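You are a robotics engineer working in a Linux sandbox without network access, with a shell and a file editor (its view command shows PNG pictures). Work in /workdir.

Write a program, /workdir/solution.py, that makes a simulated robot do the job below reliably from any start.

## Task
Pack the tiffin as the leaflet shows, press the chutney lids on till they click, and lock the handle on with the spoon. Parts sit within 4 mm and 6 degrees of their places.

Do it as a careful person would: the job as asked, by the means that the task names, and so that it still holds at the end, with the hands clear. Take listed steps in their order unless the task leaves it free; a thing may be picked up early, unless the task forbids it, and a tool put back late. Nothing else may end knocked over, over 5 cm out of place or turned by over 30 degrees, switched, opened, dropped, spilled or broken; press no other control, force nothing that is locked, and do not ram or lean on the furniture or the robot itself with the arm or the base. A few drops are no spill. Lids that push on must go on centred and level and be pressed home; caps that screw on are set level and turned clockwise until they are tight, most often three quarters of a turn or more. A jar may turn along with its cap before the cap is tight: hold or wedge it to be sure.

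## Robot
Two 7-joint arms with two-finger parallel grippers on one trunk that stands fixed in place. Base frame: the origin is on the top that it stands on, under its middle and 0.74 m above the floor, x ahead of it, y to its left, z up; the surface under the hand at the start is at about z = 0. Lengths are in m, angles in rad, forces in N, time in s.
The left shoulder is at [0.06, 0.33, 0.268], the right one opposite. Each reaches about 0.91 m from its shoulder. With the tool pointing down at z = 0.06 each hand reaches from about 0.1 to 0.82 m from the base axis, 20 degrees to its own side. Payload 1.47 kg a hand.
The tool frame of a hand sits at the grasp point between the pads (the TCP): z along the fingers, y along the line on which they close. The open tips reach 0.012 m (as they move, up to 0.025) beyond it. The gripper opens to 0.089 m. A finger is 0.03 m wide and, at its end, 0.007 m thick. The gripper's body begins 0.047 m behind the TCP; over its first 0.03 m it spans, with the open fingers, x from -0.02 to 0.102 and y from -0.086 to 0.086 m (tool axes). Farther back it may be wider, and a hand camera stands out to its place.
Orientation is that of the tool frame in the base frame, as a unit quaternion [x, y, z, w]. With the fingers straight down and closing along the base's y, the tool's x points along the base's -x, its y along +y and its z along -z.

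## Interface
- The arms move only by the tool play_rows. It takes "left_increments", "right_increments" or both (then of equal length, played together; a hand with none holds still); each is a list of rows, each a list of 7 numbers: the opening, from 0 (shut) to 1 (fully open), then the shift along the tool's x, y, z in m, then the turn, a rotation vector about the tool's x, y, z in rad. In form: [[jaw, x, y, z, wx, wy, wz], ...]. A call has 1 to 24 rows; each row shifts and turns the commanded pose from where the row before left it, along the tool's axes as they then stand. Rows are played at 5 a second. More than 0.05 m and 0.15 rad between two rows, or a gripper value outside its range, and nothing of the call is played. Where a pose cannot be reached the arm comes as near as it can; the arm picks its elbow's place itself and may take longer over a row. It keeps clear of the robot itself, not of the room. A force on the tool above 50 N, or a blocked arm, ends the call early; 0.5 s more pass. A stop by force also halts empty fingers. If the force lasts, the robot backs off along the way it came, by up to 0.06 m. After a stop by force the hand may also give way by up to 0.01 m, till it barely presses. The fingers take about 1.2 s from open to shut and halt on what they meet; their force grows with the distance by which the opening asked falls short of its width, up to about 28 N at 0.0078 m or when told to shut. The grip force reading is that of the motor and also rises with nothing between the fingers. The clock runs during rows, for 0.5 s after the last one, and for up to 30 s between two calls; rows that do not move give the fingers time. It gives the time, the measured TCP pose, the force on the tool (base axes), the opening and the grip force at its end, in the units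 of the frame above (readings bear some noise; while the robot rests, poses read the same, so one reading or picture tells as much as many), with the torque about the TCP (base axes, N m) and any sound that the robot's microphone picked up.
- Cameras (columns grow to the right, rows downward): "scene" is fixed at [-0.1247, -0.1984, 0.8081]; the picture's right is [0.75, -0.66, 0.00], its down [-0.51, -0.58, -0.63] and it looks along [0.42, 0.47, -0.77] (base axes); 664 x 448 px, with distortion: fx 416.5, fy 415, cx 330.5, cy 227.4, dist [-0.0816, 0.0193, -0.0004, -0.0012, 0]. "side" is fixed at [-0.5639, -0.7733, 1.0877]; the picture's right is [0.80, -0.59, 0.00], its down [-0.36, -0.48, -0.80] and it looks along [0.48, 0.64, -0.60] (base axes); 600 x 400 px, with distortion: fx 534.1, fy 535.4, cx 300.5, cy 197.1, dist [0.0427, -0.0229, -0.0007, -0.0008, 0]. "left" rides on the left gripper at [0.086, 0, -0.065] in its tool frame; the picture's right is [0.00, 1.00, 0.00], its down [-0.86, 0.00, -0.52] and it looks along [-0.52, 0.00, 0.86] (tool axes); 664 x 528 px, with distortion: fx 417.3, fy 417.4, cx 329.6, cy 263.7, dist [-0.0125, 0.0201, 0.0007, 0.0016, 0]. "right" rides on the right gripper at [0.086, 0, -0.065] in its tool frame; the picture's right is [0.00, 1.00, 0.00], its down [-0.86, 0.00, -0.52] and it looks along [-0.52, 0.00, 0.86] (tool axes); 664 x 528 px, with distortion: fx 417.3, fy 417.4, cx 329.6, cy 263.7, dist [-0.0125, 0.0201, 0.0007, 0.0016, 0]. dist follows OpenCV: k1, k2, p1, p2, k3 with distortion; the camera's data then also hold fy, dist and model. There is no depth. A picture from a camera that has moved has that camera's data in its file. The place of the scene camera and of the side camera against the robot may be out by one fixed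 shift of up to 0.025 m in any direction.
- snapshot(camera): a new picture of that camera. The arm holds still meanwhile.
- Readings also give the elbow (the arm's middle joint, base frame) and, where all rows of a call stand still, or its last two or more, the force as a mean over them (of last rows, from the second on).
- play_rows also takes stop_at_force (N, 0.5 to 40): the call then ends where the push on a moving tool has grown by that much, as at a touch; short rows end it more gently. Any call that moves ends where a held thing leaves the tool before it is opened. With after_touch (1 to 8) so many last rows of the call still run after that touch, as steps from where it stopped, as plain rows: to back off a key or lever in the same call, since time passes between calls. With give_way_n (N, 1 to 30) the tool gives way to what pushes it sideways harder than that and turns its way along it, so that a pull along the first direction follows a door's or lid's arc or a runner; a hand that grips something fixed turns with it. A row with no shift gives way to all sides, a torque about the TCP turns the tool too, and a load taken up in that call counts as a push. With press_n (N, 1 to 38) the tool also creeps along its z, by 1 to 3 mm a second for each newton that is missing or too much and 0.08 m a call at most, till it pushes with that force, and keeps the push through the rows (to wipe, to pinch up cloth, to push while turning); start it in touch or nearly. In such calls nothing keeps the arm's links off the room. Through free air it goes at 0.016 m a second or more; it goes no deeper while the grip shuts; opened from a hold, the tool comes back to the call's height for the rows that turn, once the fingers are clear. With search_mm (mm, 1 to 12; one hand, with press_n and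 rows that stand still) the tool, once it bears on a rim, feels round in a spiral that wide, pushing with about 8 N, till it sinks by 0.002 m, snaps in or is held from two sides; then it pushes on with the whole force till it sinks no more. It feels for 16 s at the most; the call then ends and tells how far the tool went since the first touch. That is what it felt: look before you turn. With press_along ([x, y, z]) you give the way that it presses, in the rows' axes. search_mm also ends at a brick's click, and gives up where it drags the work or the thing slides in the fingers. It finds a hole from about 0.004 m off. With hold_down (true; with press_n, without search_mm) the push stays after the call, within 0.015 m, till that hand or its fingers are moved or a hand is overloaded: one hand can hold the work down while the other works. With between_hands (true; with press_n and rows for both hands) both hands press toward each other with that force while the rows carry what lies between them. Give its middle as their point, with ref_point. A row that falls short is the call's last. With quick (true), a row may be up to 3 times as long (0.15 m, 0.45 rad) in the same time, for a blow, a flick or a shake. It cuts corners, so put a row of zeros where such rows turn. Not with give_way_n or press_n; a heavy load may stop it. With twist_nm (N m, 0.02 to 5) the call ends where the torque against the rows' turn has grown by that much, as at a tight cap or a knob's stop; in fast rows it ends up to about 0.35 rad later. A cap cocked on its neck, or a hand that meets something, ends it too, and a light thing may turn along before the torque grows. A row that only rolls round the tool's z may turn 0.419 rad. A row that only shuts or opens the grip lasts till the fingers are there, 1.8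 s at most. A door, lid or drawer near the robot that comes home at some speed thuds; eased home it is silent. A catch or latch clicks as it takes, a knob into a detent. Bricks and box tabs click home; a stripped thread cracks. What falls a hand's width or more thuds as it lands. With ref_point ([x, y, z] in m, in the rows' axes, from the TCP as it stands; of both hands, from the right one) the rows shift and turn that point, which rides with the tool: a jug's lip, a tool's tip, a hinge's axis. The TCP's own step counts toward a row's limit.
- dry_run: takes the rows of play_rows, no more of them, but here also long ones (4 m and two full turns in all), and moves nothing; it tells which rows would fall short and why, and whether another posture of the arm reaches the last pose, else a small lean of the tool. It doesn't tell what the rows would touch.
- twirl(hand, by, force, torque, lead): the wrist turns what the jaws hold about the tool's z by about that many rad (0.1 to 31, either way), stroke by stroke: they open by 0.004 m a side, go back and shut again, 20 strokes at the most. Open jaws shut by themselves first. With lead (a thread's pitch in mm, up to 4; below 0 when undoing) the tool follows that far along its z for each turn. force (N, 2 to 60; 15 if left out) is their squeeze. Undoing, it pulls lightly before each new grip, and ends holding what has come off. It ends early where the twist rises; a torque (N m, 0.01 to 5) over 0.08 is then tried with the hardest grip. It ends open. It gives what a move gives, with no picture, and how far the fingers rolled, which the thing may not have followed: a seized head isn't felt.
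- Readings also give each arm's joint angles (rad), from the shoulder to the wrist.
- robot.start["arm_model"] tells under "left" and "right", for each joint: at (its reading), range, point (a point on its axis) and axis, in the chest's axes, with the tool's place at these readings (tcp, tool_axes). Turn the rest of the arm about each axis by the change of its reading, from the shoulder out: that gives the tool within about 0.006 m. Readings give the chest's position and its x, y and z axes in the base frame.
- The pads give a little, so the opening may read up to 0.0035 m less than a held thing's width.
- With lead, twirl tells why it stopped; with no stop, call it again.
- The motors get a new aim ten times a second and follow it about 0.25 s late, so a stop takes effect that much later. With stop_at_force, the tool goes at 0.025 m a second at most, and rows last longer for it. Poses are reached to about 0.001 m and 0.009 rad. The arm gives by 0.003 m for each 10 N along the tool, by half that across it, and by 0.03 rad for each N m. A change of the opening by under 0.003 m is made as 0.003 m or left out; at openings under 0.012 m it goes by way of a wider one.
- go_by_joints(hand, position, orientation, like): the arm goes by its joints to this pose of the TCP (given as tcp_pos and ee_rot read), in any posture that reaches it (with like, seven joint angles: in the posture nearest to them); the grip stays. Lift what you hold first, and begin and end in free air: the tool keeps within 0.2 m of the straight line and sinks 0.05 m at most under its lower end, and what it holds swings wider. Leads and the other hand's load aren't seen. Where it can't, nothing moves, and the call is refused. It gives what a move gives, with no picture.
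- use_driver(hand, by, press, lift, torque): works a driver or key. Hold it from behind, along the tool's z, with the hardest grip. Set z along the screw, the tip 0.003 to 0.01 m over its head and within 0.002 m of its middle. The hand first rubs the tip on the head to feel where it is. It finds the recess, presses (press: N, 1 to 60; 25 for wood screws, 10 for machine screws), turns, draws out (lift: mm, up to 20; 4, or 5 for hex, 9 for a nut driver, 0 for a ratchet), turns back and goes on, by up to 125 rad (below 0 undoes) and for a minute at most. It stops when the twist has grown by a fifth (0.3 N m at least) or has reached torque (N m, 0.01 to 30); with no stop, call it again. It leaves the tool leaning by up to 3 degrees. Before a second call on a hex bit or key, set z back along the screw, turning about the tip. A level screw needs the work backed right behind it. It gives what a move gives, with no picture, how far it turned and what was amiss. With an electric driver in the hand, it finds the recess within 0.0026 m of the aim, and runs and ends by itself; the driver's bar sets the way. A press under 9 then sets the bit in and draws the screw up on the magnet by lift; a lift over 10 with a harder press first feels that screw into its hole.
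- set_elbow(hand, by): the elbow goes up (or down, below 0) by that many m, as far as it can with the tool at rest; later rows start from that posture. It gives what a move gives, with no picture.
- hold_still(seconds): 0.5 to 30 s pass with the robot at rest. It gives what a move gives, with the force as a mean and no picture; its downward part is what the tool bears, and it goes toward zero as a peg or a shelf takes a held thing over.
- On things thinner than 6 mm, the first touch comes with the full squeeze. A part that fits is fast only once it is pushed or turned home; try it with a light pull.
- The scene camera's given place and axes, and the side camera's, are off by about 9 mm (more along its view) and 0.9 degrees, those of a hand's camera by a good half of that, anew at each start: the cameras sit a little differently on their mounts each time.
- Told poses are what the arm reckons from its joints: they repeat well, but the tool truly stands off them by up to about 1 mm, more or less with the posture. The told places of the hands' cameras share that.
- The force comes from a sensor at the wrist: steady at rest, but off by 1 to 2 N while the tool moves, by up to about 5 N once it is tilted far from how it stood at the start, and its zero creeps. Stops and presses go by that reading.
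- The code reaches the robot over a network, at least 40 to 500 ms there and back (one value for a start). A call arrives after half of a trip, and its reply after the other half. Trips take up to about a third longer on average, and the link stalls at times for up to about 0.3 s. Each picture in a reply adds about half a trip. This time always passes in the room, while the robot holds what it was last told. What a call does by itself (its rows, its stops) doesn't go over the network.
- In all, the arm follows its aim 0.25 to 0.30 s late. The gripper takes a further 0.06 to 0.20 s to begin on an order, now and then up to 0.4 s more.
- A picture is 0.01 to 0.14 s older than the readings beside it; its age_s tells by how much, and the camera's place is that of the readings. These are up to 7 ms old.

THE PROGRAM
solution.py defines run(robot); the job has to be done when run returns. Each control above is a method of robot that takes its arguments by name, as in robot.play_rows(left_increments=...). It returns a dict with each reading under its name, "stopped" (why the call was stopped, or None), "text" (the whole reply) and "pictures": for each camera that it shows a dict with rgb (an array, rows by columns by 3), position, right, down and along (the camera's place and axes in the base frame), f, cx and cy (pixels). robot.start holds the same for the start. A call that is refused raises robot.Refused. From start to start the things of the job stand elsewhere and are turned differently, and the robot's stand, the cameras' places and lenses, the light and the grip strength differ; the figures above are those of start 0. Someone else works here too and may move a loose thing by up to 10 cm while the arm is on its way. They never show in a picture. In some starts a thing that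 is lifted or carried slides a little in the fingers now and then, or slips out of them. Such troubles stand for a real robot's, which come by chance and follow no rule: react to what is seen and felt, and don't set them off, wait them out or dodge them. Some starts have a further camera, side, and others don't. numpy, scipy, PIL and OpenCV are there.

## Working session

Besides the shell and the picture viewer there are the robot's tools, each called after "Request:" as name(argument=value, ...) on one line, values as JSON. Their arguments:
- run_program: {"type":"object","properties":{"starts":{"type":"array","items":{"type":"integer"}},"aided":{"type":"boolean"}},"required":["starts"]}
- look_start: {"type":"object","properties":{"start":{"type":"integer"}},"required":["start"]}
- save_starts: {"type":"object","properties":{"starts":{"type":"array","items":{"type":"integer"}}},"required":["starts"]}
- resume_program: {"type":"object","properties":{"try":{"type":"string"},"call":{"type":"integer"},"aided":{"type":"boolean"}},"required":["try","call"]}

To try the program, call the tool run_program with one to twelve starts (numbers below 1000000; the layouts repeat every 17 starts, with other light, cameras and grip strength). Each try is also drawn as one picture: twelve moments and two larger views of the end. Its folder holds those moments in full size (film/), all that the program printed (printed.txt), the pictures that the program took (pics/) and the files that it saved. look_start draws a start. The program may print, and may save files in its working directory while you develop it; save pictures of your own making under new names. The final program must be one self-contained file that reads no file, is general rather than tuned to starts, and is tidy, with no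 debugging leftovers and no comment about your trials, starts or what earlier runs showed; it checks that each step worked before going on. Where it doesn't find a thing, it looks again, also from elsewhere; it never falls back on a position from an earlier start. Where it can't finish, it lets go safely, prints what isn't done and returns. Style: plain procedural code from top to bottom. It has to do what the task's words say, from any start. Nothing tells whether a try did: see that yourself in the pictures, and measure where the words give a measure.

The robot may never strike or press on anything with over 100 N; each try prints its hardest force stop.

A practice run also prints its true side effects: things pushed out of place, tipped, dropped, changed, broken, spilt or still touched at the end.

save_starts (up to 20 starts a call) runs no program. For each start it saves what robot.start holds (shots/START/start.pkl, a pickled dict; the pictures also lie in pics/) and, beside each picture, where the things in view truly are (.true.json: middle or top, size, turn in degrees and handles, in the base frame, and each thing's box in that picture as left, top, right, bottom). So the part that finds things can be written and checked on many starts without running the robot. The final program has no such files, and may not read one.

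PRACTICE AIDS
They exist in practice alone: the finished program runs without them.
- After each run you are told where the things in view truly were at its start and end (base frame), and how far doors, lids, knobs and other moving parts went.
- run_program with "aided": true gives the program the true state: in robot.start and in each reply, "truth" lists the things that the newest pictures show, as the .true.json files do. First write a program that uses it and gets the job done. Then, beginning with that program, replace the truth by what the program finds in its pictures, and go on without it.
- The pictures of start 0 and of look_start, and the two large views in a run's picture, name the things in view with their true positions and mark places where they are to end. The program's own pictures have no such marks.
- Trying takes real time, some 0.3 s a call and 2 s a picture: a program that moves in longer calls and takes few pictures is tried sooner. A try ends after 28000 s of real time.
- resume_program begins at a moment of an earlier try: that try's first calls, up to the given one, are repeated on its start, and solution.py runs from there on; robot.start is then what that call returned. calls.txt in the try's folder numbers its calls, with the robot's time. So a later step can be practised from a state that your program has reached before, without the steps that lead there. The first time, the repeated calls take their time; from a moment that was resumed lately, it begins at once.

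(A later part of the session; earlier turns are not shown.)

View /workdir/pics/a.png

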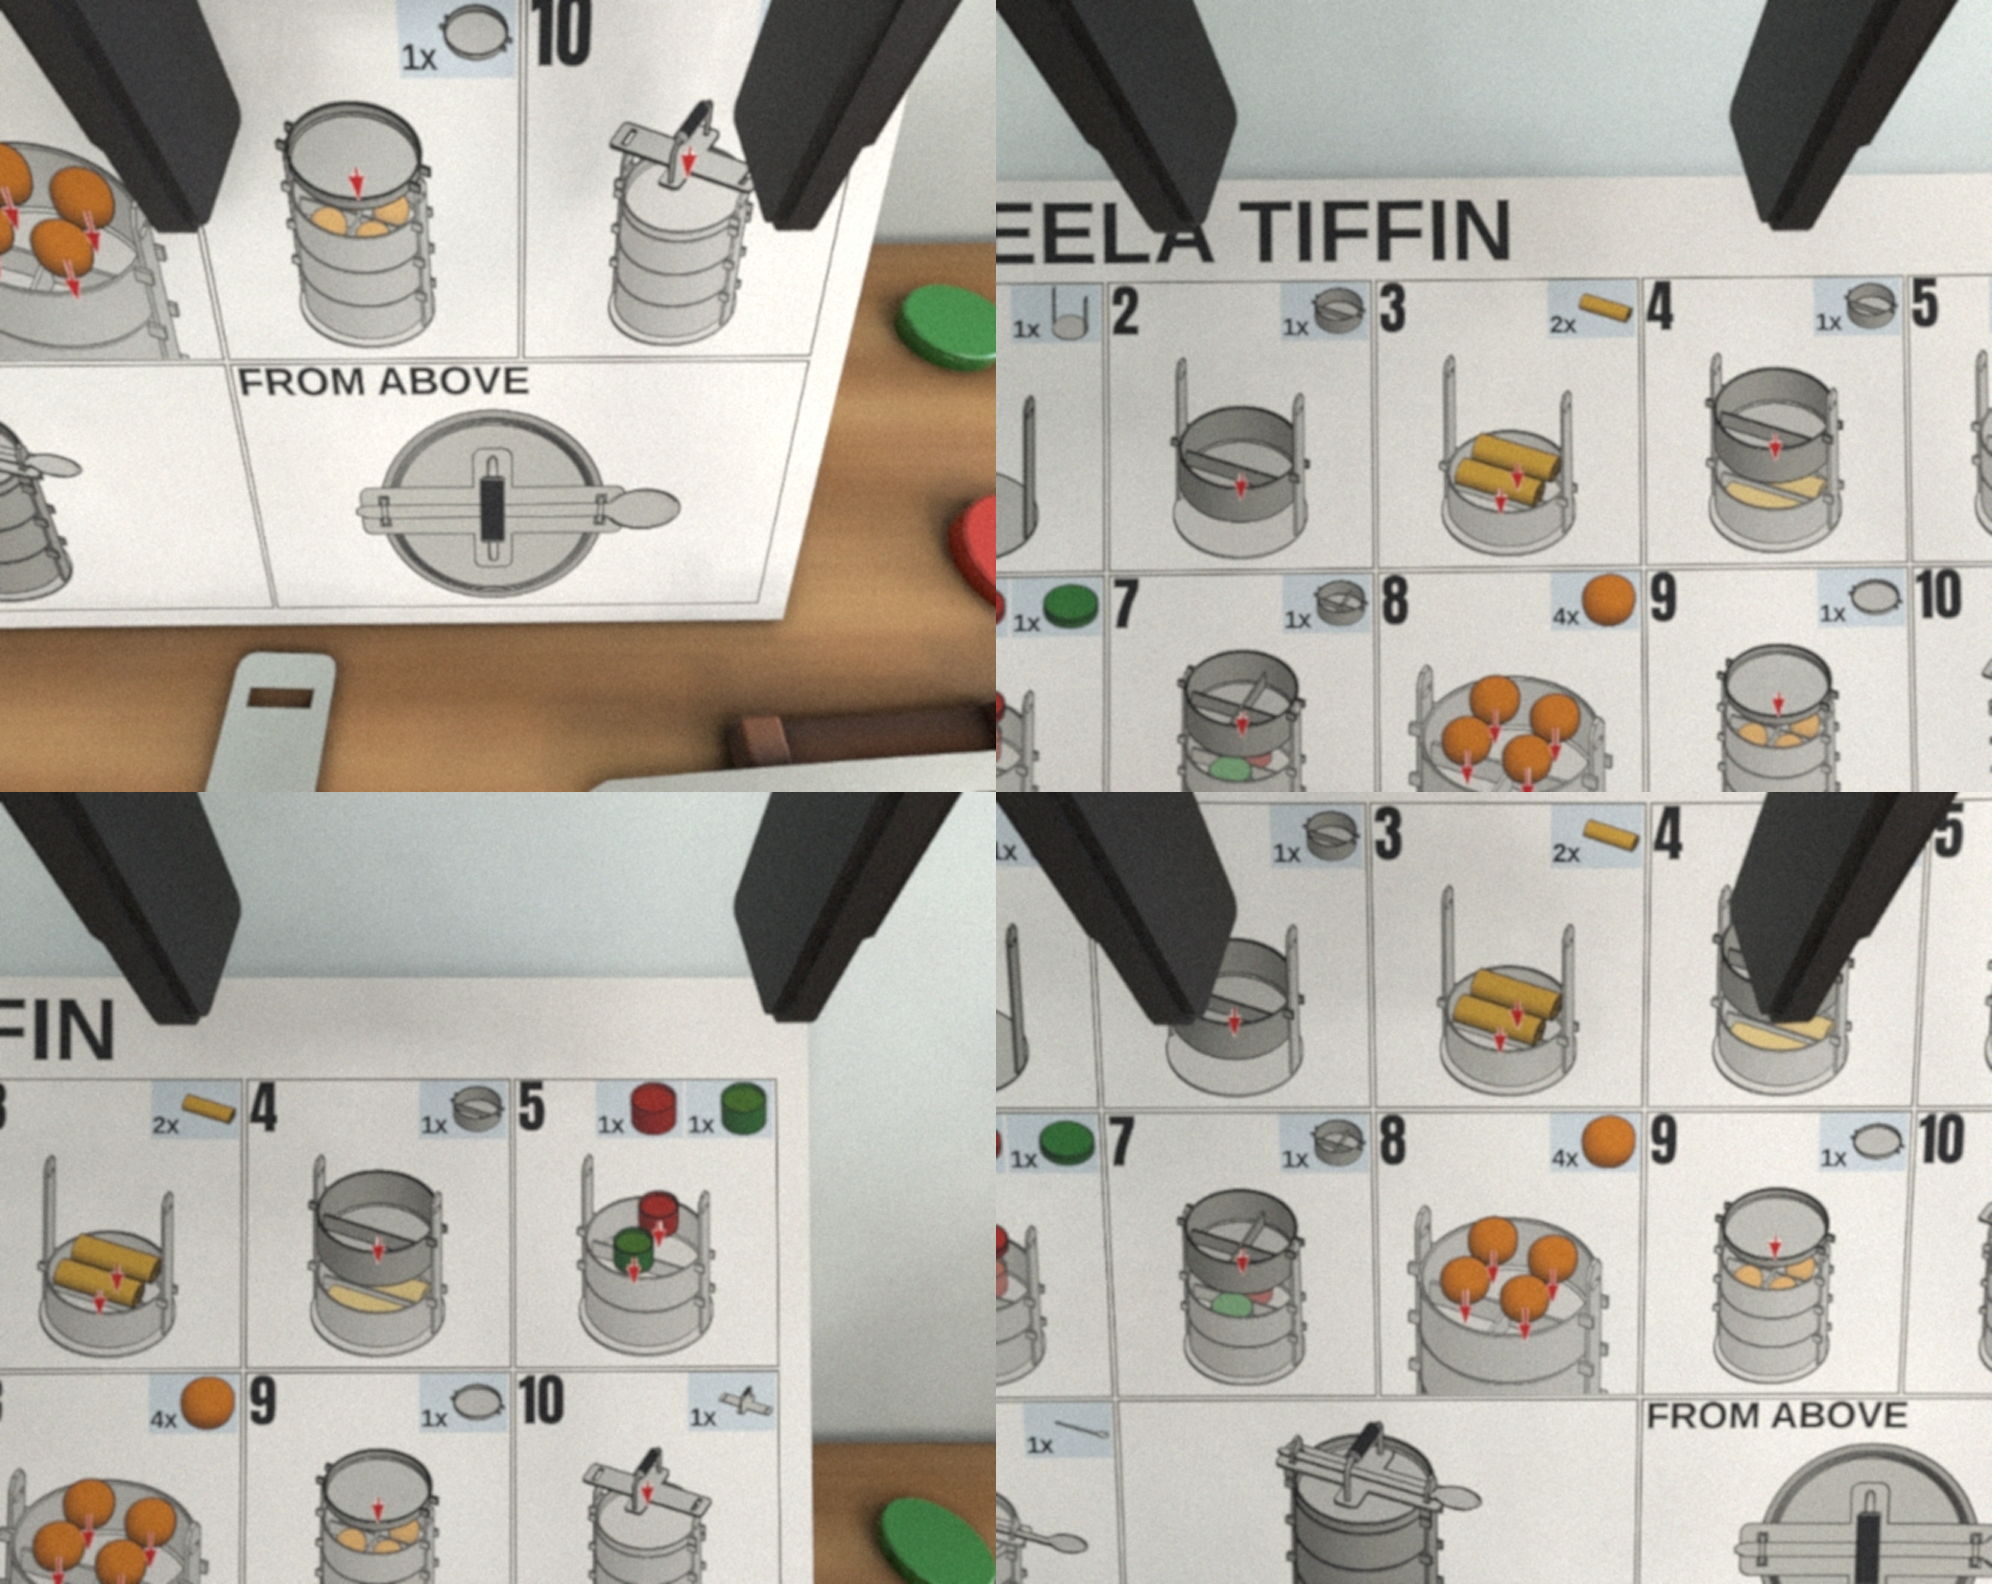

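```bash
cd /workdir && ls . src dev && wc -l src/* && cat src/m0_head.py src/m1_arm.py src/m2_move.py
```

```text
.:
dev
pics
runs
shots
solution.py
src
start0
t1.py
t10.py
t11.py
t12.py
t2.py
t3.py
t4.py
t5.py
t6.py
t7.py
t8.py
t9.py

dev:
build.py
calx.py
fake.py
gridf.py
mont.py
off.py
r_pano.py
r_survey.py
x_all.py
x_all2.py
x_base.py
x_kin.py
x_safe.py
x_wrap.py

src:
dbg.py
m0_head.py
m1_arm.py
m2_move.py
m3_pics.py
m4_shapes.py
m5_fit.py
m6_look.py
   14 src/dbg.py
   80 src/m0_head.py
  165 src/m1_arm.py
   50 src/m2_move.py
  182 src/m3_pics.py
   86 src/m4_shapes.py
  184 src/m5_fit.py
   72 src/m6_look.py
  833 total
"""Packs the cheela tiffin as its leaflet shows and locks the handle on with the spoon.

Poses are 4 x 4 matrices in the base frame. A part's frame sits in the middle of its
underside. The carrier's x axis runs through its two uprights, toward the spoon's bowl.
"""
import itertools

import cv2
import numpy as np
from scipy import ndimage
from scipy.optimize import least_squares
from scipy.spatial.transform import Rotation

HANDS = ("left", "right")
OTHER = {"left": "right", "right": "left"}
FULL_OPEN = 0.0888
MM = 0.001
DEG = np.pi / 180
state = {}


# ---------------------------------------------------------------- poses

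def rot_y(angle):
    c, s = np.cos(angle), np.sin(angle)
    return np.array([[c, 0, s], [0, 1, 0], [-s, 0, c]])


def rot_z(angle):
    c, s = np.cos(angle), np.sin(angle)
    return np.array([[c, -s, 0], [s, c, 0], [0, 0, 1]])


def frame(position, axes):
    result = np.eye(4)
    result[:3, :3], result[:3, 3] = axes, position
    return result


def at(x=0.0, y=0.0, z=0.0, yaw=0.0):
    return frame((x, y, z), rot_z(yaw))


def twist(six):
    """The pose given by a shift and a rotation vector."""
    return frame(six[:3], Rotation.from_rotvec(six[3:]).as_matrix())


def untwist(pose):
    return np.r_[pose[:3, 3], Rotation.from_matrix(pose[:3, :3]).as_rotvec()]


def inverse(pose):
    return frame(-pose[:3, :3].T @ pose[:3, 3], pose[:3, :3].T)


def moved(pose, points):
    return np.asarray(points) @ pose[:3, :3].T + pose[:3, 3]


def raised(pose, height):
    return at(z=height) @ pose


def yaw_of(pose):
    return np.arctan2(pose[1, 0], pose[0, 0])


def tilt_of(pose):
    return np.arccos(np.clip(pose[2, 2], -1, 1))


def apart(first, second):
    """Level distance between two poses."""
    return np.linalg.norm(first[:2, 3] - second[:2, 3])


def tool_down(x=0.0, y=0.0, z=0.0, heading=0.0, pitch=0.0):
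    """A tool pose with the fingers down. The camera looks along heading; pitch swings the fingers that way."""
    return frame((x, y, z), rot_z(heading) @ rot_y(np.pi - pitch))


# ---------------------------------------------------------------- the arms and the room around them

SHOULDER = {"left": np.array([0.06, 0.33, 0.268]), "right": np.array([0.06, -0.33, 0.268])}
SENSE = {"left": -1, "right": 1}
LINKS = np.array([(0, 0, 0), (0, 0, 0), (0, 0, 0), (0.0525, 0, 0.293), (-0.0775, 0, 0.3425), (0, 0, 0),
                  (-0.076, 0, 0.097)])
FLANGE = at(z=0.1498, yaw=np.pi)
LOWEST = np.array([-2.45, -1.75, -2.9, 0.65, -2.9, -1.5, -2.92])
HIGHEST = np.array([2.45, 1.75, 2.9, 3.08, 2.9, 2.9, 2.92])
SWINGS = (0.0, 0.2, -0.2, 0.4, -0.4, 0.6, -0.6, 0.85, -0.85)
LENS = np.array([0.086, 0, -0.065])
ARM_BALLS = ((2, (0, 0, 0.15), 0.06), (3, (0, 0, 0), 0.09), (3, (-0.0775, 0, 0.08), 0.08),
             (3, (-0.0775, 0, 0.2), 0.06), (4, (0, 0, 0), 0.075), (6, (0, 0, -0.1), 0.06))
FOOT_BALLS = {hand: np.array([(*SHOULDER[hand][:2], z, r) for z, r in
                              ((0, 0.066), (0.05, 0.055), (0.1, 0.055), (0.15, 0.055), (0.2, 0.055), (0.26, 0.06))])
              for hand in HANDS}
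POLE_BALLS = np.array([(0, 0, 0.03, 0.055), (0.025, 0, 0.09, 0.048)]
                      + [(-0.01 - 0.13 * t, 0, 0.13 + 0.55 * t, 0.04) for t in np.linspace(0, 1, 12)])


def joint_frames(hand, joints):
    """The frames of the seven joints and of the tool."""
    result, current = [], frame(SHOULDER[hand], np.eye(3))
    for index, angle in enumerate(joints):
        current = current @ frame(LINKS[index], rot_y(angle) if index % 2 else rot_z(SENSE[hand] * angle))
        result.append(current)
    return result + [current @ FLANGE]


def joints_for(hand, tool, swing):
    """Joint angles for a tool pose, with the wrist swung that far round the tool's axis; None if out of reach."""
    flange = tool @ inverse(FLANGE)
    shoulder = moved(inverse(flange), SHOULDER[hand])
    roll = (np.pi - np.arctan2(shoulder[1], shoulder[0]) + swing) % (2 * np.pi) - np.pi
    wrist = flange[:3, :3] @ rot_z(-roll)
    span = wrist.T @ (flange[:3, 3] - SHOULDER[hand]) - LINKS[6]
    upper, fore = np.linalg.norm(LINKS[3:5], axis=1)
    bend = (span @ span - upper ** 2 - fore ** 2) / (2 * upper * fore)
    if abs(bend) > 1:
        return None
    elbow = np.arccos(bend) + np.arcsin(LINKS[3, 0] / upper) - np.arcsin(LINKS[4, 0] / fore)
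    across, _, along = rot_y(-elbow) @ LINKS[3] + LINKS[4]
    if abs(span[1]) > 0.97 * abs(across):
        return None
    turn = np.arcsin(-span[1] / across)
    nod = np.arctan2(across * np.cos(turn), along) - np.arctan2(span[0], span[2])
    nod = (nod + 2) % (2 * np.pi) - 2
    axes = wrist @ rot_y(-nod) @ rot_z(-turn) @ rot_y(-elbow)
    spin = np.arctan(-axes[2, 1] / axes[2, 0]) if np.hypot(*axes[2, :2]) > 0.02 else 0.0
    axes = axes @ rot_z(-spin)
    joints = np.array([np.arctan2(-axes[0, 1], axes[1, 1]), np.arctan2(-axes[2, 0], axes[2, 2]),
                       spin, elbow, turn, nod, roll])
    joints[::2] *= SENSE[hand]
    return joints if np.all(joints > LOWEST) and np.all(joints < HIGHEST) else None


def tip_reach(opening):
    """How far the fingertips stand beyond the TCP."""
    return np.sqrt(0.055 ** 2 - (opening / 2 - 0.0089) ** 2) - 0.030


def hand_balls(opening):
    """Balls (x, y, z, radius) that cover the gripper and its camera, in the tool frame."""
    half, tip = opening / 2, tip_reach(opening)
    finger = np.array([(0.009, half + 0.003, tip - 0.006, 0.006), (-0.009, half + 0.003, tip - 0.006, 0.006),
                       (0, half + 0.004, tip - 0.02, 0.012), (0, half + 0.008, tip - 0.045, 0.013),
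                       (0, half + 0.024, -0.036, 0.012), (0, min(half + 0.037, 0.073), -0.054, 0.014),
                       (0, 0.018, -0.082, 0.04)])
    body = [(0, 0, -0.12, 0.045), (0, 0, -0.17, 0.045), (0.089, 0, -0.082, 0.024), (0.055, 0, -0.1, 0.02),
            (-0.04, 0, -0.098, 0.025)]
    return np.vstack([finger, finger * (1, -1, 1, 1), body])


def arm_balls(hand, joints, tool_balls):
    """Balls that cover an arm's links, and those of its tool, in the base frame."""
    frames = joint_frames(hand, joints)
    links = np.array([(*moved(frames[index], place), radius) for index, place, radius in ARM_BALLS])
    return links, np.c_[moved(frames[7], tool_balls[:, :3]), tool_balls[:, 3]]


def gap_between(first, second):
    distance = np.linalg.norm(first[:, None, :3] - second[None, :, :3], axis=2)
    return (distance - first[:, None, 3] - second[None, :, 3]).min()


def surroundings(hand, ignore=(), other_joints=None):
    """What a hand has to keep clear of: the rest of the robot as balls, and things as posts (x, y, radius, top)."""
    other = OTHER[hand]
    links, tool = arm_balls(other, joints_now(other) if other_joints is None else other_joints, hand_balls(FULL_OPEN))
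    rest = np.vstack([links, tool, FOOT_BALLS[other], (*SHOULDER[other], 0.1)]) + (0, 0, 0, 0.02)
    return np.vstack([rest, POLE_BALLS]), posts_of_things(ignore)


def clearance(hand, joints, tool_balls, around):
    """The least gap between an arm in this posture and everything around it."""
    links, tool = arm_balls(hand, joints, tool_balls)
    balls = np.vstack([links, tool])
    x, y, z, radius = balls.T
    room, posts = state["room"], around[1]
    gaps = [room["front"] - x, room["left"] - y, np.maximum(y - room["clutter"], z - 0.19)]
    for foot, low, high in room["leaflets"]:
        gaps.append(np.maximum.reduce([low - y, y - high, z - 0.28, 0.875 * (foot - x) + 0.484 * z]))
    level = np.hypot(x - posts[:, :1], y - posts[:, 1:2]) - posts[:, 2:3]
    gaps.extend(np.maximum(level, z - posts[:, 3:]))
    return min((np.min(gaps, axis=0) - radius).min(), gap_between(balls, around[0]),
               gap_between(tool, FOOT_BALLS[hand]))


def postures(hand, tools, tool_balls, around, margin=0.004):
    """Yields (cost, joint angles for each pose) for every swing of the wrist in which all the poses are clear."""
    for swing in SWINGS:
        chain, least = [], 1.0
        for tool in tools:
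            joints = joints_for(hand, tool, swing)
            if joints is None or (chain and abs(joints[6] - chain[-1][6]) > 1.5):
                break
            least = min(least, clearance(hand, joints, tool_balls, around))
            if least < margin:
                break
            chain.append(joints)
        else:
            yield abs(swing) + 0.01 / (least - margin + 0.004), chain
            if least > 0.025:
                return


def best_posture(hand, tools, tool_balls, around, margin=0.004):
    return min(postures(hand, tools, tool_balls, around, margin), key=lambda found: found[0], default=None)


def stretch_is_clear(hand, start, end, tool_balls, around):
    """Whether the arm can go by its joints between two postures, steadily and no closer to things than at the ends."""
    first, middle, last = (joint_frames(hand, joints)[7] for joints in (start, (start + end) / 2, end))
    bulge = middle - (first + last) / 2
    if np.linalg.norm(bulge[:3, 3]) > 0.16 or np.linalg.norm(bulge[:3, 2]) > 0.15:
        return False
    needed = min(0.012, *(clearance(hand, joints, tool_balls, around) - 0.002 for joints in (start, end)))
    count = int(np.abs(end - start) @ (0.5, 0.5, 0.3, 0.4, 0.2, 0.2, 0.12) / 0.02) + 2
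    steps = sorted(np.linspace(0, 1, count + 1)[1:-1], key=lambda step: abs(step - 0.5))
    return all(clearance(hand, start + (end - start) * step, tool_balls, around) > needed for step in steps)


def routes(hand, goal, tool_balls, around):
    """Yields lists of postures that lead clear of everything from where the arm is to the goal."""
    start = joints_now(hand)
    first, last = joint_frames(hand, start)[7], joint_frames(hand, goal)[7]
    ways = [[]]
    for height in (0.14, 0.2, 0.25, 0.3, 0.35, 0.42):
        tops = [raised(tool, height - tool[2, 3]) if tool[2, 3] < height - 0.01 else None for tool in (first, last)]
        ways += [tops[:1], tops[1:], tops]
    for height in (0.27, 0.36):
        tops = [raised(tool, height - tool[2, 3]) if tool[2, 3] < height - 0.01 else None for tool in (first, last)]
        for distance, bearing in itertools.product((0.33, 0.42), (0, 0.5, -0.5, 0.9, -0.9)):
            x, y = SHOULDER[hand][:2] + distance * np.array([np.cos(bearing), np.sin(bearing)])
            heading = bearing + np.pi - SENSE[hand] * (start[6] + goal[6]) / 2
            ways.append([tops[0], tool_down(x, y, height, heading), tops[1]])
    for index, way in enumerate(ways):
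        found = [best_posture(hand, [tool], tool_balls, around) for tool in way if tool is not None]
        if (index and not found) or not all(found):
            continue
        chain = [start] + [posture[1][0] for posture in found] + [goal]
        if all(stretch_is_clear(hand, a, b, tool_balls, around) for a, b in zip(chain, chain[1:])):
            yield chain[1:]


# ---------------------------------------------------------------- moving

def call(name, **arguments):
    reply = getattr(state["robot"], name)(**arguments)
    state["now"].update(reply)
    return reply


def joints_now(hand):
    return np.array(state["now"][hand + "_joint angles"], float)


def tool_now(hand):
    now = state["now"]
    return frame(now[hand + "_tcp_pos"], Rotation.from_quat(now[hand + "_ee_rot"]).as_matrix())


def opening_now(hand):
    return float(state["now"][hand + "_grip_width"])


def go_to_posture(hand, joints):
    tool = joint_frames(hand, joints)[7]
    try:
        reply = call("go_by_joints", hand=hand, position=tool[:3, 3].tolist(), like=joints.tolist(),
                     orientation=Rotation.from_matrix(tool[:3, :3]).as_quat().tolist())
    except state["robot"].Refused as refusal:
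        note("refused", hand, joints, refusal)  #DBG
        return False
    note("go", hand, joints.round(2), np.abs(joints_now(hand) - joints).max().round(3), reply["stopped"], level=0 if reply["stopped"] else 2)  #DBG
    state["aim"][hand] = tool_now(hand) if reply["stopped"] else tool
    return not reply["stopped"]


def travel(hand, goal, load=None):
    """Takes the arm through free air to a posture. load is (part, its pose in the tool frame)."""
    tool_balls = hand_balls(opening_now(hand))
    if load:
        tool_balls = np.vstack([tool_balls, part_balls(load[0], load[1])])
    for attempt in range(3):
        around = surroundings(hand, ignore=load[:1] if load else ())
        route = next(itertools.islice(routes(hand, goal, tool_balls, around), attempt, None), None)
        if route is None:
            note("no route", hand, joints_now(hand), goal)  #DBG
            return False
        if all(go_to_posture(hand, joints) for joints in route):
            return True
    return False
```

```bash
cd /workdir && cat src/m3_pics.py src/m4_shapes.py
```

```text
# ---------------------------------------------------------------- pictures

WOOD = np.array([0.45, 0.33, 0.22])
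ROOM_BOX = (0, 1.0, -0.9, 1.2)
ROOM_STEP = 0.004


def finger_hulls(opening):
    """Convex pieces of the two fingers, as corner points in the tool frame."""
    half, tip = opening / 2, tip_reach(opening)
    boxes = [((-0.0155, 0.0155), (half - 0.0005, half + 0.0075), (tip - 0.045, tip + 0.0005)),
             ((-0.01, 0.01), (half, half + 0.014), (tip - 0.045, tip - 0.008)),
             ((-0.01, 0.01), (half, half + 0.021), (tip - 0.08, tip - 0.033)),
             ((-0.008, 0.008), (half, half + 0.05), (tip - 0.08, tip - 0.05))]
    return [np.array(list(itertools.product(*box))) * (1, side, 1) for box in boxes for side in (1, -1)]


def develop(raw, hand, tool, opening):
    """Turns a camera's reply into a picture that knows where it was taken from."""
    turn = Rotation.from_matrix(np.c_[raw["right"], raw["down"], raw["along"]])
    picture = {"hand": hand, "tool": tool, "opening": opening, "raw": np.asarray(raw["rgb"], np.uint8),
               "told": frame(raw["position"], turn.as_matrix()), "dist": np.array(raw.get("dist", np.zeros(5)), float),
               "lens": np.array([[raw["f"], 0, raw["cx"]], [0, raw.get("fy", raw["f"]), raw["cy"]], [0, 0, 1]])}
    correct(picture)
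    return picture


def correct(picture):
    """Applies what is known of the camera's mount and colour cast, and masks the fingers."""
    hand = picture["hand"]
    picture["pose"] = picture["told"] @ twist(state["mount"][hand])
    picture["rgb"] = cv2.GaussianBlur(picture["raw"] * np.float32(state["balance"][hand]), (0, 0), 0.7)
    picture["field"] = edge_field(picture["rgb"], 6)
    picture["seen"] = np.zeros(picture["raw"].shape[:2], np.uint8)
    picture["seen"][3:-3, 3:-3] = 1
    picture["seen"] = masked(picture, [moved(picture["tool"], hull) for hull in finger_hulls(picture["opening"])])["seen"]


def take_picture(hand):
    call("hold_still", seconds=0.5)
    reply = call("snapshot", camera=hand)
    keep(reply["pictures"][hand], reply, hand, state.get("tag", ""))  #DBG
    return develop(reply["pictures"][hand], hand, tool_now(hand), opening_now(hand))


def project(picture, points):
    """Pixel coordinates of points in the base frame."""
    local = (points - picture["pose"][:3, 3]) @ picture["pose"][:3, :3]
    depth = np.maximum(local[..., 2], 0.004)
    x, y = local[..., 0] / depth, local[..., 1] / depth
    k1, k2, p1, p2, k3 = picture["dist"]
    a, b = np.clip(x, -1.1, 1.1), np.clip(y, -1.1, 1.1)
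    r2 = a * a + b * b
    gain = 1 + r2 * (k1 + r2 * (k2 + r2 * k3))
    lens = picture["lens"]
    return np.stack([lens[0, 0] * (x * gain + 2 * p1 * a * b + p2 * (r2 + 2 * a * a)) + lens[0, 2],
                     lens[1, 1] * (y * gain + p1 * (r2 + 2 * b * b) + 2 * p2 * a * b) + lens[1, 2]], axis=-1)


def rays(picture, pixels):
    """Directions through pixels, in the camera's own axes."""
    flat = cv2.undistortPoints(np.array(pixels, float).reshape(-1, 1, 2), picture["lens"], picture["dist"])
    return np.c_[flat.reshape(-1, 2), np.ones(len(flat))]


def sample(image, pixels):
    """Image values at a list or a table of pixel positions; zero outside the image."""
    table = np.float32(pixels).reshape(-1, pixels.shape[-2], 2)
    return cv2.remap(image, table, None, cv2.INTER_LINEAR).reshape(pixels.shape[:-1] + image.shape[2:])


def outline(picture, points):
    return cv2.convexHull(np.int32(np.round(np.clip(project(picture, points), -20000, 20000))))


def masked(picture, hulls, window=None):
    """The picture without what lies behind some convex bodies, or outside a convex window."""
    seen = picture["seen"].copy()
    if window is not None:
        seen &= cv2.erode(cv2.fillConvexPoly(np.zeros_like(seen), outline(picture, window), 1), np.ones((5, 5)))
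    for hull in hulls:
        cv2.fillConvexPoly(seen, outline(picture, hull), 0)
        cv2.polylines(seen, [outline(picture, hull)], True, 0, 6)
    return dict(picture, seen=seen)


def shares(rgb):
    return rgb / (rgb.sum(axis=-1, keepdims=True) + 1e-3)


def level_grid(box, height, step):
    """Points of a level rectangle (x from, x to, y from, y to); rows run along y and columns along x."""
    x, y = np.meshgrid(np.arange(box[0], box[1], step), np.arange(box[2], box[3], step))
    return np.dstack([x, y, np.full_like(x, height)])


def balance_colours(pictures):
    """Channel gains that take a camera's colour cast out of the table top."""
    grid = level_grid((0.1, 0.5, -0.4, 0.45), 0, 0.005)
    seen = np.vstack([sample(picture["raw"], project(picture, grid))[sample(picture["seen"], project(picture, grid)) > 0]
                      for picture in pictures])
    tints = shares(np.float32(seen[(seen.max(axis=1) < 250) & (seen.max(axis=1) > 50)]))
    warmth = tints[:, 0] - tints[:, 2]
    return WOOD / np.median(tints[warmth > 0.6 * np.percentile(warmth, 85)], axis=0)


def bare_table(pictures, grid):
    """For each point of a grid on the table: in how many pictures it is in view, and in how many it is bare wood."""
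    views, bare = np.zeros(grid.shape[:2]), np.zeros(grid.shape[:2])
    for picture in pictures:
        pixels, eye = project(picture, grid), picture["pose"][:3, 3]
        seen = (sample(picture["seen"], pixels) > 0) & (np.linalg.norm(grid - eye, axis=2) < 2.2 * eye[2])
        red, green, blue = np.moveaxis(shares(sample(picture["rgb"], pixels)), 2, 0)
        views += seen
        bare += seen & (red - blue > 0.115) & (abs(green - WOOD[1]) < 0.035)
    return views, bare


def measure_room(pictures):
    """Finds the two walls and the leaflets' stands from where the bare table ends."""
    grid = level_grid(ROOM_BOX, 0, ROOM_STEP)
    views, bare = bare_table(pictures, grid)
    labels, _ = ndimage.label(ndimage.binary_opening(bare > 0.3 * views, iterations=2))
    table = labels == np.bincount(labels[labels > 0]).argmax()
    x, y = grid[0, :, 0], grid[:, 0, 1]
    left = np.percentile(np.where(table, y[:, None], -1).max(axis=0)[(x > 0.1) & (x < 0.62)], 80)
    depth = np.where(table, x, 0).max(axis=1)
    near = depth[(y < left) & (y > left - 1.05)]
    front = np.percentile(near, 88)
    leaflets = []
    if np.any(near < front - 0.1):
        foot = np.median(near[near < front - 0.1])
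        covered = ndimage.binary_opening((depth < foot + 0.018) & (y < left - 0.15), iterations=4)
        for rows, in ndimage.find_objects(ndimage.label(covered | ndimage.binary_closing(covered, iterations=8))[0]):
            if len(y[rows]) * ROOM_STEP > 0.15:
                leaflets.append((foot, y[rows][0] - ROOM_STEP, y[rows][-1] + ROOM_STEP))
    return {"front": front, "left": left, "leaflets": leaflets, "clutter": left, "bare": bare > 0.6 * views}


def matched_rays(pictures):
    """Pairs of rays (picture, picture, ray, ray, weight) that meet the same mark in two pictures."""
    finder, marks, found = cv2.SIFT_create(1200, contrastThreshold=0.015, enable_precise_upscale=True), [], []
    for picture in pictures:
        grey = cv2.cvtColor(picture["raw"], cv2.COLOR_RGB2GRAY)
        spots, looks = finder.detectAndCompute(grey, cv2.erode(picture["seen"], np.ones((15, 15))))
        if len(spots) > 10:
            marks.append((picture, rays(picture, [spot.pt for spot in spots]), np.array([spot.size for spot in spots]),
                          np.sqrt(looks / (looks.sum(axis=1, keepdims=True) + 1e-6))))
    for first, second in itertools.combinations(marks, 2):
        pairs = np.array([(best.queryIdx, best.trainIdx) for best, next_best in
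                          cv2.BFMatcher().knnMatch(first[3], second[3], k=2) if best.distance < 0.75 * next_best.distance])
        if len(pairs) >= 12:
            found.append((first[0], second[0], first[1][pairs[:, 0]], second[1][pairs[:, 1]],
                          np.minimum(1, 4 / first[2][pairs[:, 0]])))
    return found


def ray_misses(matches, mount):
    """By how many pixels matched rays miss each other if the camera sits off its told place by mount."""
    offset, misses = twist(mount), []
    for first, second, first_rays, second_rays, weight in matches:
        step = inverse(first["told"] @ offset) @ second["told"] @ offset
        essential = np.cross(step[:3, 3], step[:3, :3], axis=0)
        a, b = second_rays @ essential.T, first_rays @ essential
        spread = np.sqrt((a[:, :2] ** 2 + b[:, :2] ** 2).sum(axis=1) + 1e-12)
        misses.append(weight * first["lens"][0, 0] * (first_rays * a).sum(axis=1) / spread)
    return np.concatenate(misses)


def calibrate(hand, pictures):
    """Works out how a hand's camera really sits on its mount."""
    own = [picture for picture in pictures if picture["hand"] == hand]
    matches, mount = matched_rays(own), state["mount"][hand]
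    for scale in (5, 1.5, 0.4) if matches else ():
        mount = least_squares(lambda six: np.r_[ray_misses(matches, six), six * 30], mount, loss="cauchy",
                              f_scale=scale, x_scale=MM, max_nfev=25).x
    note("mount", hand, (mount * 1000).round(2), len(own), len(matches), (abs(ray_misses(matches, mount)) < 0.5).sum(), np.median(abs(ray_misses(matches, mount))))  #DBG
    state["mount"][hand] = mount
    for picture in own:
        correct(picture)


# ---------------------------------------------------------------- the shapes of the parts (drawn in mm)

def ring(radius, z, other_radius=None, x=0.0):
    angles = np.linspace(0, 2 * np.pi, 73)
    return np.c_[x + radius * np.cos(angles), (other_radius or radius) * np.sin(angles), np.full(73, float(z))]


def oblong(x_from, x_to, y_from, y_to, z):
    return np.array([(x_from, y_from, z), (x_to, y_from, z), (x_to, y_to, z), (x_from, y_to, z), (x_from, y_from, z)])


def mirrored(line, signs=((1, 1), (-1, 1), (1, -1), (-1, -1))):
    return [np.array(line, float) * (x, y, 1) for x, y in signs]


def dotted(lines, gap):
    """Points along some lines, each with its line's direction: rows of x, y, z, dx, dy, dz."""
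    rows = [np.zeros((0, 6))]
    for line in lines:
        line = np.array(line, float)
        steps = np.diff(line, axis=0)
        lengths = np.linalg.norm(steps, axis=1) + 1e-9
        ends = np.cumsum(lengths)
        count = max(1, round(ends[-1] / gap))
        along = (np.arange(count) + 0.5) * ends[-1] / count
        index = np.searchsorted(ends, along)
        ways = steps[index] / lengths[index, None]
        rows.append(np.c_[line[index + 1] - ways * (ends[index] - along)[:, None], ways])
    return np.vstack(rows)


def shape(level, top, plan, patch, edges=(), details=(), bodies=(), period=0.0):
    """A kind of part.

    level: the height of its plainest outline; plan: discs (x, y, radius) that cover it from above;
    patch: lines along which it shows its colour; edges and details: its sharp upper edges;
    bodies: convex pieces that show as outlines; period: the turn after which it looks the same.
    """
    return {"level": level * MM, "top": top * MM, "plan": np.array(plan) * MM, "period": period,
            "patch": dotted([np.array(line) * MM for line in patch], 4 * MM)[:, :3],
            "edges": dotted([np.array(line) * MM for line in edges], 4 * MM),
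            "details": dotted([np.array(line) * MM for line in details], 1.5 * MM),
            "bodies": [np.array(body) * MM for body in bodies]}


def tin_shape(height, dividers):
    ears = [line for y in (10.2, 12.2) for line in mirrored([(61, y, height - 3), (67.5, y, height - 3)])]
    return shape(height, height, [(0, 0, 60), (57, 0, 15), (-57, 0, 15)], [ring(35, height)],
                 edges=[ring(57, height), ring(60, height)] + dividers, details=ears, period=np.pi)


DIVIDER = mirrored([(-52, 1, 24.5), (52, 1, 24.5)], ((1, 1), (1, -1)))
CROSS_DIVIDER = mirrored([(1, 4, 24.5), (1, 52, 24.5)])
CROSS_EDGES = dotted([line * MM for line in CROSS_DIVIDER], 3 * MM)
UPRIGHTS = mirrored([(x, y, z) for x in (61.5, 64.5)
                     for y, z in ((-9, 3), (-9, 170), (-4, 179), (4, 179), (9, 170), (9, 3))], ((1, 1), (-1, 1)))
SHAPES = {
    "carrier": shape(3, 3, [(0, 0, 66)], [ring(40, 3)], edges=[ring(65, 3)[3:34], ring(65, 3)[39:70]],
                     details=mirrored(oblong(61.5, 64.5, -4, 4, 179), ((1, 1), (-1, 1))), bodies=UPRIGHTS, period=np.pi),
    "two-part tin": tin_shape(50, DIVIDER),
    "four-part tin": tin_shape(50, DIVIDER + CROSS_DIVIDER),
    "cover": tin_shape(18, []),
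    "handle": shape(2.5, 49, [(x, 0, 20) for x in (-60, -30, 0, 30, 60)] + [(0, 28, 16), (0, -28, 16)],
                    mirrored([(35, 8, 2.5), (55, 8, 2.5)]),
                    edges=mirrored([(14, 16, 2.5), (71, 16, 2.5)]) + mirrored([(76, 0, 2.5), (76, 12, 2.5)])
                    + mirrored([(11, 19, 2.5), (11, 37, 2.5)]),
                    details=mirrored(oblong(60, 66, -10.3, 10.3, 2.5), ((1, 1), (-1, 1))), period=np.pi),
    "spoon": shape(2.5, 7, [(x, 0, 8) for x in range(-88, 50, 16)] + [(64, 0, 15), (80, 0, 15)],
                   [[(-80, 0, 2.5), (85, 0, 2.5)]],
                   edges=mirrored([(-88, 4.5, 2.5), (48, 4.5, 2.5)], ((1, 1), (1, -1))),
                   details=[ring(22, 6.5, 14, 72), [(-88.5, 4.5, 2.5), (-94, 2, 2.5), (-94, -2, 2.5), (-88.5, -4.5, 2.5)]],
                   period=2 * np.pi),
    "roll": shape(11, 22, [(x, 0, 17) for x in (-30, -10, 10, 30)], [oblong(-32, 32, -6, 6, 15)],
                  bodies=[np.vstack([ring(11, x, 14, 11)[:, ::-1] for x in (-42, 42)])], period=np.pi),
    "laddu": shape(15.5, 31, [(0, 0, 17)], [ring(9, 15.5)],
                   bodies=[np.vstack([ring(16.3 * np.cos(angle), 15.5 + 15.5 * np.sin(angle))[::2]
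                                      for angle in np.linspace(-1.45, 1.45, 17)])]),
    "pot": shape(28, 28, [(0, 0, 20)], [ring(13, 28)], edges=[ring(18.5, 28)],
                 bodies=[np.vstack([ring(20, 0), ring(20, 28)])]),
    "lid": shape(10, 10.5, [(0, 0, 23)], [ring(15, 10.5)],
                 bodies=[np.vstack([ring(23, 0), ring(23, 9.5), ring(22, 10.5)])]),
}
TINTS = {"steel": (0.345, 0.335, 0.045, 0.03), "yellow": (0.47, 0.363, 0.04, 0.022), "orange": (0.55, 0.33, 0.045, 0.03),
         "red": (0.62, 0.21, 0.09, 0.05), "green": (0.29, 0.47, 0.07, 0.07)}
```

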